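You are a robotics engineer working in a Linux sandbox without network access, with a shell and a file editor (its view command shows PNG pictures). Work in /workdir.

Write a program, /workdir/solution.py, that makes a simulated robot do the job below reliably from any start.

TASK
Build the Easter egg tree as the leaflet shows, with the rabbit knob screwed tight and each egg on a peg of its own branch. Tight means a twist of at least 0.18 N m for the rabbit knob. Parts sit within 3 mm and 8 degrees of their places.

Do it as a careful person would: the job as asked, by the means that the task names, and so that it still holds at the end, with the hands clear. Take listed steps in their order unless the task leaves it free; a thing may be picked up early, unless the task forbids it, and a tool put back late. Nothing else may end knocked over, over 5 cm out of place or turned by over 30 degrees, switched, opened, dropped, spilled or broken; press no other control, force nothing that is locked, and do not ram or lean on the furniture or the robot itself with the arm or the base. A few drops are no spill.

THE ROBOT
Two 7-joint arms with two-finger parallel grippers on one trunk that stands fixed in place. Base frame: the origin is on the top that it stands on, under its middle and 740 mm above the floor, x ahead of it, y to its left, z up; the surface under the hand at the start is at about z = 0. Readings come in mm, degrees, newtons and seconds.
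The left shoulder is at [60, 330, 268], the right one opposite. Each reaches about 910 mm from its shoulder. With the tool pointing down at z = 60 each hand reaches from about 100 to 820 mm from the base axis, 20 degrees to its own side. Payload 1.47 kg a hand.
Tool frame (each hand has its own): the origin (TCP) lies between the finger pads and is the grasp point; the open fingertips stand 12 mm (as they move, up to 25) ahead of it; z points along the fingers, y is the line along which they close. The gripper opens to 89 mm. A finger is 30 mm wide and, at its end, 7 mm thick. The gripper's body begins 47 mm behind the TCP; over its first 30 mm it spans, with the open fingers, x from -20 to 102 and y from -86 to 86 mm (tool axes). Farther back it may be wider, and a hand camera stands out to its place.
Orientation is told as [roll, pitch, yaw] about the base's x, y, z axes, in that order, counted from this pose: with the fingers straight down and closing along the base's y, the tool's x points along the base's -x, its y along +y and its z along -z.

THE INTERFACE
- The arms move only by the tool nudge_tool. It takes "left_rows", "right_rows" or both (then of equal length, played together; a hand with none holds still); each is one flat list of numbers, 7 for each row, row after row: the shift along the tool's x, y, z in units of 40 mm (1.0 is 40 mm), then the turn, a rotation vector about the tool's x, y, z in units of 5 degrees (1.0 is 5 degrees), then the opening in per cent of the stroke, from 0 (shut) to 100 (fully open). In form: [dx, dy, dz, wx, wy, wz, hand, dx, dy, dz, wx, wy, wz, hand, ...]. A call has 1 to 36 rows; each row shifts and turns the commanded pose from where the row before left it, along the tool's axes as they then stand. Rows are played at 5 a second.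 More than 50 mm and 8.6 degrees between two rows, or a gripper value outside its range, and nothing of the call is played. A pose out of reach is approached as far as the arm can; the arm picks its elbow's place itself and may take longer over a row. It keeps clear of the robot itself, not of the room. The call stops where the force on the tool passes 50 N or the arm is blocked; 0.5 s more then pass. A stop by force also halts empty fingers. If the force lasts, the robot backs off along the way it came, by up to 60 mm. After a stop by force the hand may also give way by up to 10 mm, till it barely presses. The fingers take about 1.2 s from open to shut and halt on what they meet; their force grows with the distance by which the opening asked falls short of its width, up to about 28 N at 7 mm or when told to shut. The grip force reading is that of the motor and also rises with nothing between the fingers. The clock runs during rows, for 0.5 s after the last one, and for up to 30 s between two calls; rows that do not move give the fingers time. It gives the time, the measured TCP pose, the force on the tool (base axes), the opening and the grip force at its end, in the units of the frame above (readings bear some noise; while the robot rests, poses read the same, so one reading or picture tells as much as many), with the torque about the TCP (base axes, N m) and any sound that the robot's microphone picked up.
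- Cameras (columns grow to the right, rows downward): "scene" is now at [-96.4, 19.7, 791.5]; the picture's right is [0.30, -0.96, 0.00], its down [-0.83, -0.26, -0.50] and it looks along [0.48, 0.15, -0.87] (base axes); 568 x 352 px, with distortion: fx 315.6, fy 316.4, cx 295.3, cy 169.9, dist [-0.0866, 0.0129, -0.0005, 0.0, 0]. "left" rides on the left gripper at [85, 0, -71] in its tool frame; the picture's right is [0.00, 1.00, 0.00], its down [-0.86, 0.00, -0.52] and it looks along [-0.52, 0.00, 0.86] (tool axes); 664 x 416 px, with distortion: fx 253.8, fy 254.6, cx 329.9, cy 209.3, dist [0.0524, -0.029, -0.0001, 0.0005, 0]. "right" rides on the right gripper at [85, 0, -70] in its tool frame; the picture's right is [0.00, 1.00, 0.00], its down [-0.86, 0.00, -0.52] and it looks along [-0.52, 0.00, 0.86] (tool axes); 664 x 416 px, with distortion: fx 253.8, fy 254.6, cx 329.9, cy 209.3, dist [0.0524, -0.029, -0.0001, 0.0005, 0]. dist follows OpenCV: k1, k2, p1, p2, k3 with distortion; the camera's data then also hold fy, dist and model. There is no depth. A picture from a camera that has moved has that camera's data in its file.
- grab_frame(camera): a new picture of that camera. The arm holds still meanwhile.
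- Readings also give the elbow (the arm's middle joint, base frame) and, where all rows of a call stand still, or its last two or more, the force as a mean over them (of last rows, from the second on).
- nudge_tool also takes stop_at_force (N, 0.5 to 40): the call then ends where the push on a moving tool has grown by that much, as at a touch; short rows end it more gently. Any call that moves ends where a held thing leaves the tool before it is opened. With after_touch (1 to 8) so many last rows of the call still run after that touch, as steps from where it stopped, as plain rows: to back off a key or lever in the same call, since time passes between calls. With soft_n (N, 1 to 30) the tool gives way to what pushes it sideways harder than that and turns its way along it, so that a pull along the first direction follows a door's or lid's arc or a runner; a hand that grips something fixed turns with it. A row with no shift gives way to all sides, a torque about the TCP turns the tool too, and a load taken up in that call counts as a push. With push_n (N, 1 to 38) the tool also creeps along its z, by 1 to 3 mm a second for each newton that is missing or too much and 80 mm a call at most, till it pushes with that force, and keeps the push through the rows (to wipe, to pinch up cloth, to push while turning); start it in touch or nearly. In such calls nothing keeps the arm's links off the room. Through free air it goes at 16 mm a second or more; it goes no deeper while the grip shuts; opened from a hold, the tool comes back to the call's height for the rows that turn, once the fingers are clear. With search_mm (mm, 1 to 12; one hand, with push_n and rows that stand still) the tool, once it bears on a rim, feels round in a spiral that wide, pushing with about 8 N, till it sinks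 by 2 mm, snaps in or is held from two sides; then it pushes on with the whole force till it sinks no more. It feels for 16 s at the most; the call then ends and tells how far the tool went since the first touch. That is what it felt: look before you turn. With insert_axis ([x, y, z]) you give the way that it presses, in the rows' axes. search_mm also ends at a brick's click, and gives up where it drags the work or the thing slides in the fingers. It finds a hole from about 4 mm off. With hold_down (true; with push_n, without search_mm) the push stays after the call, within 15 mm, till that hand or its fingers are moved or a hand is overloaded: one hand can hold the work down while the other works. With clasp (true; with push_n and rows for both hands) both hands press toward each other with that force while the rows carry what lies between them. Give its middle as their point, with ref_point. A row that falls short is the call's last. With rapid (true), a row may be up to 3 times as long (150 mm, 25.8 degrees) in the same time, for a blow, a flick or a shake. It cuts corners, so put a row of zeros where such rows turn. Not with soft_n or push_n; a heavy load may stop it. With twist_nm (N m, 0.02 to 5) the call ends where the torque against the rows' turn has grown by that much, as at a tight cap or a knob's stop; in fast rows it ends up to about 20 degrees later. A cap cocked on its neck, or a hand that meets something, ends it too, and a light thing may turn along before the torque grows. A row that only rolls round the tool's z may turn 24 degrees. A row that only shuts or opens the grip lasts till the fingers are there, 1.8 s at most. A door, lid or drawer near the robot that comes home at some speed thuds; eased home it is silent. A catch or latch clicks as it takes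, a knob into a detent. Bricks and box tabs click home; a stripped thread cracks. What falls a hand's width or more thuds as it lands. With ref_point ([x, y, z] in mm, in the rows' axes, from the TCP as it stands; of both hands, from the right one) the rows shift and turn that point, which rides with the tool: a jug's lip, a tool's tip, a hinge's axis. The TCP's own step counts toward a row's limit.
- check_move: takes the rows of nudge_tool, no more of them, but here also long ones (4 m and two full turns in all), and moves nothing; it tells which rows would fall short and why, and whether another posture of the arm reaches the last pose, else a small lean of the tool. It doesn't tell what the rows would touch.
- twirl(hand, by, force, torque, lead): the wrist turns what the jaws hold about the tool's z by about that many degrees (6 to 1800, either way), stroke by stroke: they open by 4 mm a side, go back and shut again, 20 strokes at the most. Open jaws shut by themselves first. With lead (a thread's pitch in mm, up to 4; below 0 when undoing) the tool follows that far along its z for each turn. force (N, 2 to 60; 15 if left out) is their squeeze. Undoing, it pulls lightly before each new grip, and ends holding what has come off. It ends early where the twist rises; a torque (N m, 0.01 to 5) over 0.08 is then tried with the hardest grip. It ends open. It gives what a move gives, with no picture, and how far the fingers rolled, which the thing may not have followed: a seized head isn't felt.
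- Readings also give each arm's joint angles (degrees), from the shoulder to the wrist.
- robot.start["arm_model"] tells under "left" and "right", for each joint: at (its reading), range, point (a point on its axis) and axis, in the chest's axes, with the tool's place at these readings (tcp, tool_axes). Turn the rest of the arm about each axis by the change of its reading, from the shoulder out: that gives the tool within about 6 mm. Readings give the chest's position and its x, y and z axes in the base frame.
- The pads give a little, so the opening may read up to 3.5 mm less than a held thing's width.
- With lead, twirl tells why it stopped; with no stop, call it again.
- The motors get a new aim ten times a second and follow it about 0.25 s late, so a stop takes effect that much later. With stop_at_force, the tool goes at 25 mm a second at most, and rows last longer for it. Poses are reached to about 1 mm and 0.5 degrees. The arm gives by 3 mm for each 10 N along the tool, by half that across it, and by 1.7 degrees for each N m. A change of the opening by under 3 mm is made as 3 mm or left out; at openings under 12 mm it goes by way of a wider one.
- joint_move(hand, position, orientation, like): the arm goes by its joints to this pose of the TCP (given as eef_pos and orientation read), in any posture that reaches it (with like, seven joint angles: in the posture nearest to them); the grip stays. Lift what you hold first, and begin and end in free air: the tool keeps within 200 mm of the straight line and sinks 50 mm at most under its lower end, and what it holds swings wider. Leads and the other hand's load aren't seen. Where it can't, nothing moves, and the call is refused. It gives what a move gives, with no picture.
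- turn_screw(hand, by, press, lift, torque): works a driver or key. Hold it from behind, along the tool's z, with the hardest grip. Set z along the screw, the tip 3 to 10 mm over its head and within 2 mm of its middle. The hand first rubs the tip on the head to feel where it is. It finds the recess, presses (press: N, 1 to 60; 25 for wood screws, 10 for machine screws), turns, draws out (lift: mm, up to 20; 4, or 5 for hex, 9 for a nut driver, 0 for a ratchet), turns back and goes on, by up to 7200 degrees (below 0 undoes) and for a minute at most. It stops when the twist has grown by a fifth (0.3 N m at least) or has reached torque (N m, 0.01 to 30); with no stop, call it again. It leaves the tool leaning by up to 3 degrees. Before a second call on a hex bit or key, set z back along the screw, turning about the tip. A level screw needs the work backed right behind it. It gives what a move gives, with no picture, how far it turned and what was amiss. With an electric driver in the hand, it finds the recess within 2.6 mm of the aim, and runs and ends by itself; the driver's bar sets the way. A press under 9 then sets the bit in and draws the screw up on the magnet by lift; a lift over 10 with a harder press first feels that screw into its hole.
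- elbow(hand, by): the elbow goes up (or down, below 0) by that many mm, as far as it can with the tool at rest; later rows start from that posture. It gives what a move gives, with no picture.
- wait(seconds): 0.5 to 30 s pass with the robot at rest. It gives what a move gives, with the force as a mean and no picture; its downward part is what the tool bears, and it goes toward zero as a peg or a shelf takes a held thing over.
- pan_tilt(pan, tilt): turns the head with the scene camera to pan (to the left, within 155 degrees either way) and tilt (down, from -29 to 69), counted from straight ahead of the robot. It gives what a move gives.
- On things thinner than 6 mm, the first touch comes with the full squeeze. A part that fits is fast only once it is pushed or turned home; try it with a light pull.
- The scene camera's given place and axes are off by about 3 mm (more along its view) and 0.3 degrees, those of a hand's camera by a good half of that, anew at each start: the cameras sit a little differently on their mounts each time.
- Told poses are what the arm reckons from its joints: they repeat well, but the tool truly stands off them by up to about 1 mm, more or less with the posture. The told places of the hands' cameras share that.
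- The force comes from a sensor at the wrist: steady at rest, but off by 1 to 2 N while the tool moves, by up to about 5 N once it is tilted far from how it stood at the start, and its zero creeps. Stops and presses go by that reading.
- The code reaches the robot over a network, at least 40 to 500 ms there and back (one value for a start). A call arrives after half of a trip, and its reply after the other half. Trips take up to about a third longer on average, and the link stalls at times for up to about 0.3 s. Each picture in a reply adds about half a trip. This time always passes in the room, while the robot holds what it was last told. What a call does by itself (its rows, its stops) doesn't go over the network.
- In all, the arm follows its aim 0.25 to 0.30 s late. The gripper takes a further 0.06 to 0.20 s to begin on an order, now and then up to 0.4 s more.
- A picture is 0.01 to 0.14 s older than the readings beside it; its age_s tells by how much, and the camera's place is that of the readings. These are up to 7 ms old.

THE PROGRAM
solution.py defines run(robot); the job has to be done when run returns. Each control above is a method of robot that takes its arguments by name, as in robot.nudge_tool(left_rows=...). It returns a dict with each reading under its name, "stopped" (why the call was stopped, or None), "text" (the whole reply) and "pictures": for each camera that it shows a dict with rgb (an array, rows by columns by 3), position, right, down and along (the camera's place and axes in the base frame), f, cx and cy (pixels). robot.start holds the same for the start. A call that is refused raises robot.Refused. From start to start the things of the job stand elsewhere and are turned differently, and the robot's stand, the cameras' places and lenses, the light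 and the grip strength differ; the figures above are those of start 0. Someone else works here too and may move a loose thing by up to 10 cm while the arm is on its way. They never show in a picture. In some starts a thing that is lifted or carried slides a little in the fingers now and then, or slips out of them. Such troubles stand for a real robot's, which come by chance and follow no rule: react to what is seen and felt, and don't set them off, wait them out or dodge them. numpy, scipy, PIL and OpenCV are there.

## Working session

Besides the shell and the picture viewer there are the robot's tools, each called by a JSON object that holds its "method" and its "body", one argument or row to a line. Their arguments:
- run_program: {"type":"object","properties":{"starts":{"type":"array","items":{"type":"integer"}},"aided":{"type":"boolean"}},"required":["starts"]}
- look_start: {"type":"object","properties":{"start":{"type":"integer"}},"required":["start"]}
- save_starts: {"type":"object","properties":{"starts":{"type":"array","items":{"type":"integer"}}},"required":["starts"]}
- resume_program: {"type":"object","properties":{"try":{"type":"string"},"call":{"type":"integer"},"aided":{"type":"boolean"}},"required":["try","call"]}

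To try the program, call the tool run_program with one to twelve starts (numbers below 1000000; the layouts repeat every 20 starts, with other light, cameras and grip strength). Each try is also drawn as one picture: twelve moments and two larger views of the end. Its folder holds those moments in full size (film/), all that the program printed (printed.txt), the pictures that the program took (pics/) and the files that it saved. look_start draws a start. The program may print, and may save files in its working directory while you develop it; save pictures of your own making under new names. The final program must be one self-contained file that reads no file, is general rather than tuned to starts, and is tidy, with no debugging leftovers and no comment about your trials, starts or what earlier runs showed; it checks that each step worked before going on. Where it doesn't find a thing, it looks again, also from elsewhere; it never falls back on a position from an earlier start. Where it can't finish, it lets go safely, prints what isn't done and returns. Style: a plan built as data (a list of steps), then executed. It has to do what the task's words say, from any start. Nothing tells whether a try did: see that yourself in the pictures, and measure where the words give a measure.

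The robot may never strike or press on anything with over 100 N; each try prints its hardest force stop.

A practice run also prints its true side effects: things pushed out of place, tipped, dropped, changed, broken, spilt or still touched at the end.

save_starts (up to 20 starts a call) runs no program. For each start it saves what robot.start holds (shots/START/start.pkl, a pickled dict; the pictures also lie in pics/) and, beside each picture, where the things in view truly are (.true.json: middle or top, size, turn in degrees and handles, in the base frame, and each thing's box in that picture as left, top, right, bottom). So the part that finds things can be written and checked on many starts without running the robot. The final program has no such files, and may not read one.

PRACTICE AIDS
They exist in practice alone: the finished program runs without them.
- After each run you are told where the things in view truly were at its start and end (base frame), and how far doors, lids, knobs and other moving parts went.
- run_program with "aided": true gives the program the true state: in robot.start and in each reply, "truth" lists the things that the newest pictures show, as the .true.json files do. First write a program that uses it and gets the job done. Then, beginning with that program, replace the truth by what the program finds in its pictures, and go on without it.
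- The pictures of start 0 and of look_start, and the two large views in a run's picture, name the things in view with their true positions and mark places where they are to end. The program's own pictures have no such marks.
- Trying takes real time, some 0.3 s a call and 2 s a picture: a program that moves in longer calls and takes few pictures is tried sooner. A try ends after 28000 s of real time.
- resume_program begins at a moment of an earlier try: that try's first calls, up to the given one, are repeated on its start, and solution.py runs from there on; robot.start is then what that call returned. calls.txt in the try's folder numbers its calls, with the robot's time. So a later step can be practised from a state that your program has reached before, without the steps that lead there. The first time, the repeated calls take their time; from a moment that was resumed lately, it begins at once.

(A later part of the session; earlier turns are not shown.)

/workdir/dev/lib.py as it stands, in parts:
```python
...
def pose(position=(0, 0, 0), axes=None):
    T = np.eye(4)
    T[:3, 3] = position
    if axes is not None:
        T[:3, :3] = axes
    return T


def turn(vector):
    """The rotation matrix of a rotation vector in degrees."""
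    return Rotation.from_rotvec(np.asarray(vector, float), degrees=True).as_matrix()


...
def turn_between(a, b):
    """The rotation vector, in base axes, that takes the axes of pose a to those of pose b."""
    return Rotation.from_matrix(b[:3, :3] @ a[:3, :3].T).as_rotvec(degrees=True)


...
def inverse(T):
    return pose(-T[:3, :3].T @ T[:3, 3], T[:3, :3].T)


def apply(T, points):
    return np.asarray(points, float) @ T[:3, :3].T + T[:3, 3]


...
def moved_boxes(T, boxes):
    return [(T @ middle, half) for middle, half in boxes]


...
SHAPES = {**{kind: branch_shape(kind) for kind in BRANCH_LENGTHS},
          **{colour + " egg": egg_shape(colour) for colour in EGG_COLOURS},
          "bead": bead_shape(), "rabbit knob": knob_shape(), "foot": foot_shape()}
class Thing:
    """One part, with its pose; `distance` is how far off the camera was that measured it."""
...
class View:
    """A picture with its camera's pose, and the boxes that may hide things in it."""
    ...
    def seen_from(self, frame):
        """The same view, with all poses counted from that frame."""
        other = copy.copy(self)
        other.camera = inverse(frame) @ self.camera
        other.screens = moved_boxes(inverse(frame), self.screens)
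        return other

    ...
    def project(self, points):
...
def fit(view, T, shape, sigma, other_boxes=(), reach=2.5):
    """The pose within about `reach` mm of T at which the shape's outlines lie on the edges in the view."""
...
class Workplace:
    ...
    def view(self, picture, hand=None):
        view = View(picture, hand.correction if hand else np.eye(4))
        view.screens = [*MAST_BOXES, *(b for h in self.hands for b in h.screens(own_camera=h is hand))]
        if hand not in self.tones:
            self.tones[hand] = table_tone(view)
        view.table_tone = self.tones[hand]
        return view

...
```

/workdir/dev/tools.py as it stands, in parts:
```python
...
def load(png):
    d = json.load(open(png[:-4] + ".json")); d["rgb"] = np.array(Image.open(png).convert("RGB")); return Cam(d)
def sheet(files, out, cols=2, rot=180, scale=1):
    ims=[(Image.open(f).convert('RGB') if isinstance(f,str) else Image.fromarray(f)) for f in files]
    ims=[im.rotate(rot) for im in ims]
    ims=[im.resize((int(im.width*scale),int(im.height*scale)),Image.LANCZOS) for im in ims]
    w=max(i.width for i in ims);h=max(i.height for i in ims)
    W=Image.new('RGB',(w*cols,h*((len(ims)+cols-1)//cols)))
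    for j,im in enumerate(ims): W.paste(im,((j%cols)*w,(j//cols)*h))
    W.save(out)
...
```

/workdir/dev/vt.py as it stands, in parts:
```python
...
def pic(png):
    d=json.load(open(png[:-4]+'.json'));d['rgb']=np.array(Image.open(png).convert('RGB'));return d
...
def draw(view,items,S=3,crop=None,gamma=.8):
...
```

```bash
cd /workdir/dev; cat t_load.py | head -12; cat > t_slide.py <<'E'
from vt import *
import lib,re
def vload(run,n):
    d=pickle.load(open(f'{run}/v{n:03d}.pkl','rb'))
    c=sorted(glob.glob(f'{run}/pics/*_{d["side"]}.png'))
    best=min(c,key=lambda p:np.linalg.norm(np.array(json.load(open(p[:-4]+'.json'))['position'])-d['camera'][:3,3])+abs(int(p.split('/')[-1][:3])-n)*.3)
    v=View(pic(best));v.camera=d['camera'];v.screens=d['screens'];v.table_tone=d['tone'];v.tool=d['tool'];return v,d
def cases(pattern):
    for f in sorted(glob.glob(f'/workdir/runs/{pattern}/d*_load.jpg')):
        run=f.rsplit('/',1)[0];n=int(f.split('/')[-1][1:4]);v,d=vload(run,n)
        things=[Thing(k,T) for k,T,l in d['things']]
        yield run.split('/')[-1],n,v,d,moved_boxes(inverse(v.tool),[b for t in things for b in t.boxes])
_settle=lib.settle;PER=[]
def settle(view,T,start,matches,sigma,pivot):
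    f=_settle(view,T,start,matches,sigma,pivot)
    PER[:]=[(len(m.weights),round(float(np.mean((m.weights>.15)&(np.abs(((m.pixels-view.project(apply(f.pose,m.points)))*m.normals).sum(1))<.9))),2)) for m in matches]
    return f
lib.settle=settle
if __name__=='__main__':
  for run,n,v,d,boxes in cases(sys.argv[1]):
    k,T=d['load'];own=v.seen_from(v.tool);print(run,n,k)
    for x,z,t in ((0,0,0),(6,0,0),(0,5,0),(0,0,6)):
        P=pose((x,0,z),turn((0,t,0)))@T
        f=fit(own,P,SHAPES[k],(3,.5,1.5,.5,1.5,.5),boxes)
        print('   ',(x,z,t),'s=%.2f'%f.support,(f.pose[:3,3]-T[:3,3]).round(1),turn_between(T,f.pose)[1].round(1),PER)
E
python3 t_slide.py 015_start3
```

```text
from vt import *
def vload(run,n):
    d=pickle.load(open(f'{run}/v{n:03d}.pkl','rb'))
    best=None
    for f in glob.glob(f'{run}/pics/*_{d["side"]}.json'):
        p=json.load(open(f)); e=np.linalg.norm(np.array(p['position'])-d['camera'][:3,3])
        if best is None or e<best[0]: best=(e,f)
    v=View(pic(best[1][:-5]+'.png'),table_tone=d['tone']); v.camera=d['camera']; v.tool=d['tool']; v.screens=d['screens']
    return v,d
if __name__=='__main__':
    v,d=vload('/workdir/runs/010_start0',30)
    k,T=d['load']
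015_start3 14 longest branch
    (0, 0, 0) s=0.89 [-1.   0.2  0.5] 0.4 [(131, 0.86), (20, 1.0), (24, 0.92)]
    (6, 0, 0) s=0.51 [6.7 0.1 0.6] 0.3 [(141, 0.62), (21, 0.19), (24, 0.12)]
    (0, 5, 0) s=0.62 [3.8 0.2 1.8] 0.9 [(134, 0.75), (20, 0.2), (24, 0.25)]
    (0, 0, 6) s=0.58 [0.8 0.7 7.5] 4.1 [(127, 0.6), (19, 0.37), (25, 0.68)]
015_start3 31 bead
    (0, 0, 0) s=0.76 [-0.2 -0.2  0. ] 1.0 [(70, 0.89), (31, 0.48)]
    (6, 0, 0) s=0.06 [3.5 0.1 0.6] -0.1 [(74, 0.07), (31, 0.0)]
    (0, 5, 0) s=0.40 [-3.2  0.2  4.6] 0.4 [(69, 0.42), (29, 0.38)]
    (0, 0, 6) s=0.81 [ 0.5 -0.1  0.5] 4.5 [(70, 0.9), (30, 0.6)]
015_start3 53 long branch
    (0, 0, 0) s=0.85 [-1.3  0.2  0.9] 0.6 [(99, 0.81), (20, 1.0), (23, 0.87)]
    (6, 0, 0) s=0.55 [6.3 0.2 0.8] 0.3 [(103, 0.71), (21, 0.19), (23, 0.17)]
    (0, 5, 0) s=0.57 [0.9 0.2 1.6] 0.3 [(103, 0.63), (20, 0.3), (23, 0.57)]
    (0, 0, 6) s=0.53 [ 1.4 -0.6  7.4] 5.1 [(113, 0.55), (19, 0.37), (24, 0.71), (4, 0.0)]
015_start3 83 bead
    (0, 0, 0) s=0.78 [-0.6  0.1  1.2] 1.1 [(50, 0.96), (31, 0.48)]
    (6, 0, 0) s=0.07 [ 6.2 -0.3  0.4] -0.2 [(59, 0.1), (32, 0.0)]
    (0, 5, 0) s=0.19 [-0.5  0.1  5. ] -0.1 [(49, 0.31), (30, 0.0)]
    (0, 0, 6) s=0.78 [-0.4  0.1  1.1] 1.4 [(51, 0.96), (31, 0.48)]
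015_start3 101 short branch
    (0, 0, 0) s=0.83 [-1.6 -0.1  0.4] 0.3 [(115, 0.78), (25, 1.0), (24, 0.96), (9, 0.56)]
    (6, 0, 0) s=0.56 [ 4.8 -0.1  0.2] 0.3 [(125, 0.73), (26, 0.23), (24, 0.17), (12, 0.33)]
    (0, 5, 0) s=0.52 [1.4 0.  1.4] 0.5 [(117, 0.62), (25, 0.28), (23, 0.35), (12, 0.33)]
    (0, 0, 6) s=0.49 [0.2 0.3 3.8] 3.6 [(119, 0.51), (24, 0.17), (24, 0.79), (12, 0.25)]
015_start3 122 bead
    (0, 0, 0) s=0.93 [ 0.2 -0.1 -0. ] -0.1 [(57, 0.88), (45, 1.0)]
    (6, 0, 0) s=0.26 [ 6.1 -0.1 -0.6] 0.1 [(59, 0.34), (48, 0.15)]
    (0, 5, 0) s=0.29 [-1.6 -0.1  4.9] -0.3 [(61, 0.44), (44, 0.07)]
    (0, 0, 6) s=0.72 [ 0.9  0.1 -0.3] 0.6 [(56, 0.5), (45, 1.0)]
015_start3 139 shortest branch
    (0, 0, 0) s=0.87 [-1.8 -0.1  0.4] 0.5 [(75, 0.83), (25, 1.0), (22, 0.91), (14, 0.79)]
    (6, 0, 0) s=0.49 [ 6.5 -0.   0.7] -0.3 [(91, 0.65), (27, 0.19), (22, 0.18), (14, 0.5)]
    (0, 5, 0) s=0.45 [1.5 0.1 2.2] 0.2 [(82, 0.52), (25, 0.28), (22, 0.32), (14, 0.5)]
    (0, 0, 6) s=0.47 [2.2 0.4 3.1] 5.8 [(76, 0.51), (24, 0.25), (23, 0.78), (14, 0.14)]
015_start3 160 rabbit knob
    (0, 0, 0) s=0.61 [-0.3 -0.1  0.6] 0.1 [(56, 0.61)]
    (6, 0, 0) s=0.28 [ 4.7  0.1 -1.1] -0.4 [(57, 0.28)]
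    (0, 5, 0) s=0.60 [-2.8 -0.1  4.5] 0.3 [(55, 0.6)]
    (0, 0, 6) s=0.48 [1.1 0.  1.5] 6.0 [(54, 0.48)]
015_start3 174 rabbit knob
    (0, 0, 0) s=0.60 [ 0.6 -0.1  0.4] -0.3 [(63, 0.6)]
    (6, 0, 0) s=0.32 [ 4.6 -0.1 -1.2] 0.0 [(65, 0.32)]
    (0, 5, 0) s=0.48 [-1.2  0.   3.1] 0.1 [(63, 0.48)]
    (0, 0, 6) s=0.58 [ 1.9 -0.   0.6] 6.1 [(64, 0.58)]
```

```bash
cd /workdir/dev; cat > t_k3.py <<'E'
from t_slide import *
ims=[]
for pat in ('015_start*','018*'):
  for run,n,v,d,boxes in cases(pat):
    k,T=d['load']
    if k!='rabbit knob': continue
    f=fit(v.seen_from(v.tool),T,SHAPES[k],(3,.5,1.5,.5,1.5,.5),boxes)
    a=draw(v,[(v.tool@f.pose,SHAPES[k].pieces,[])],4,150);ims.append(a[::-1,::-1]);print(run,n,f.support)
sheet(ims,'/workdir/pics/z.png',2)
E
python3 t_k3.py
```

```text
015_start1 156 0.9672131147540983
015_start3 160 0.6071428571428571
015_start3 174 0.6031746031746031
018_start3 160 0.5892857142857143
018_start3 174 0.6031746031746031
```

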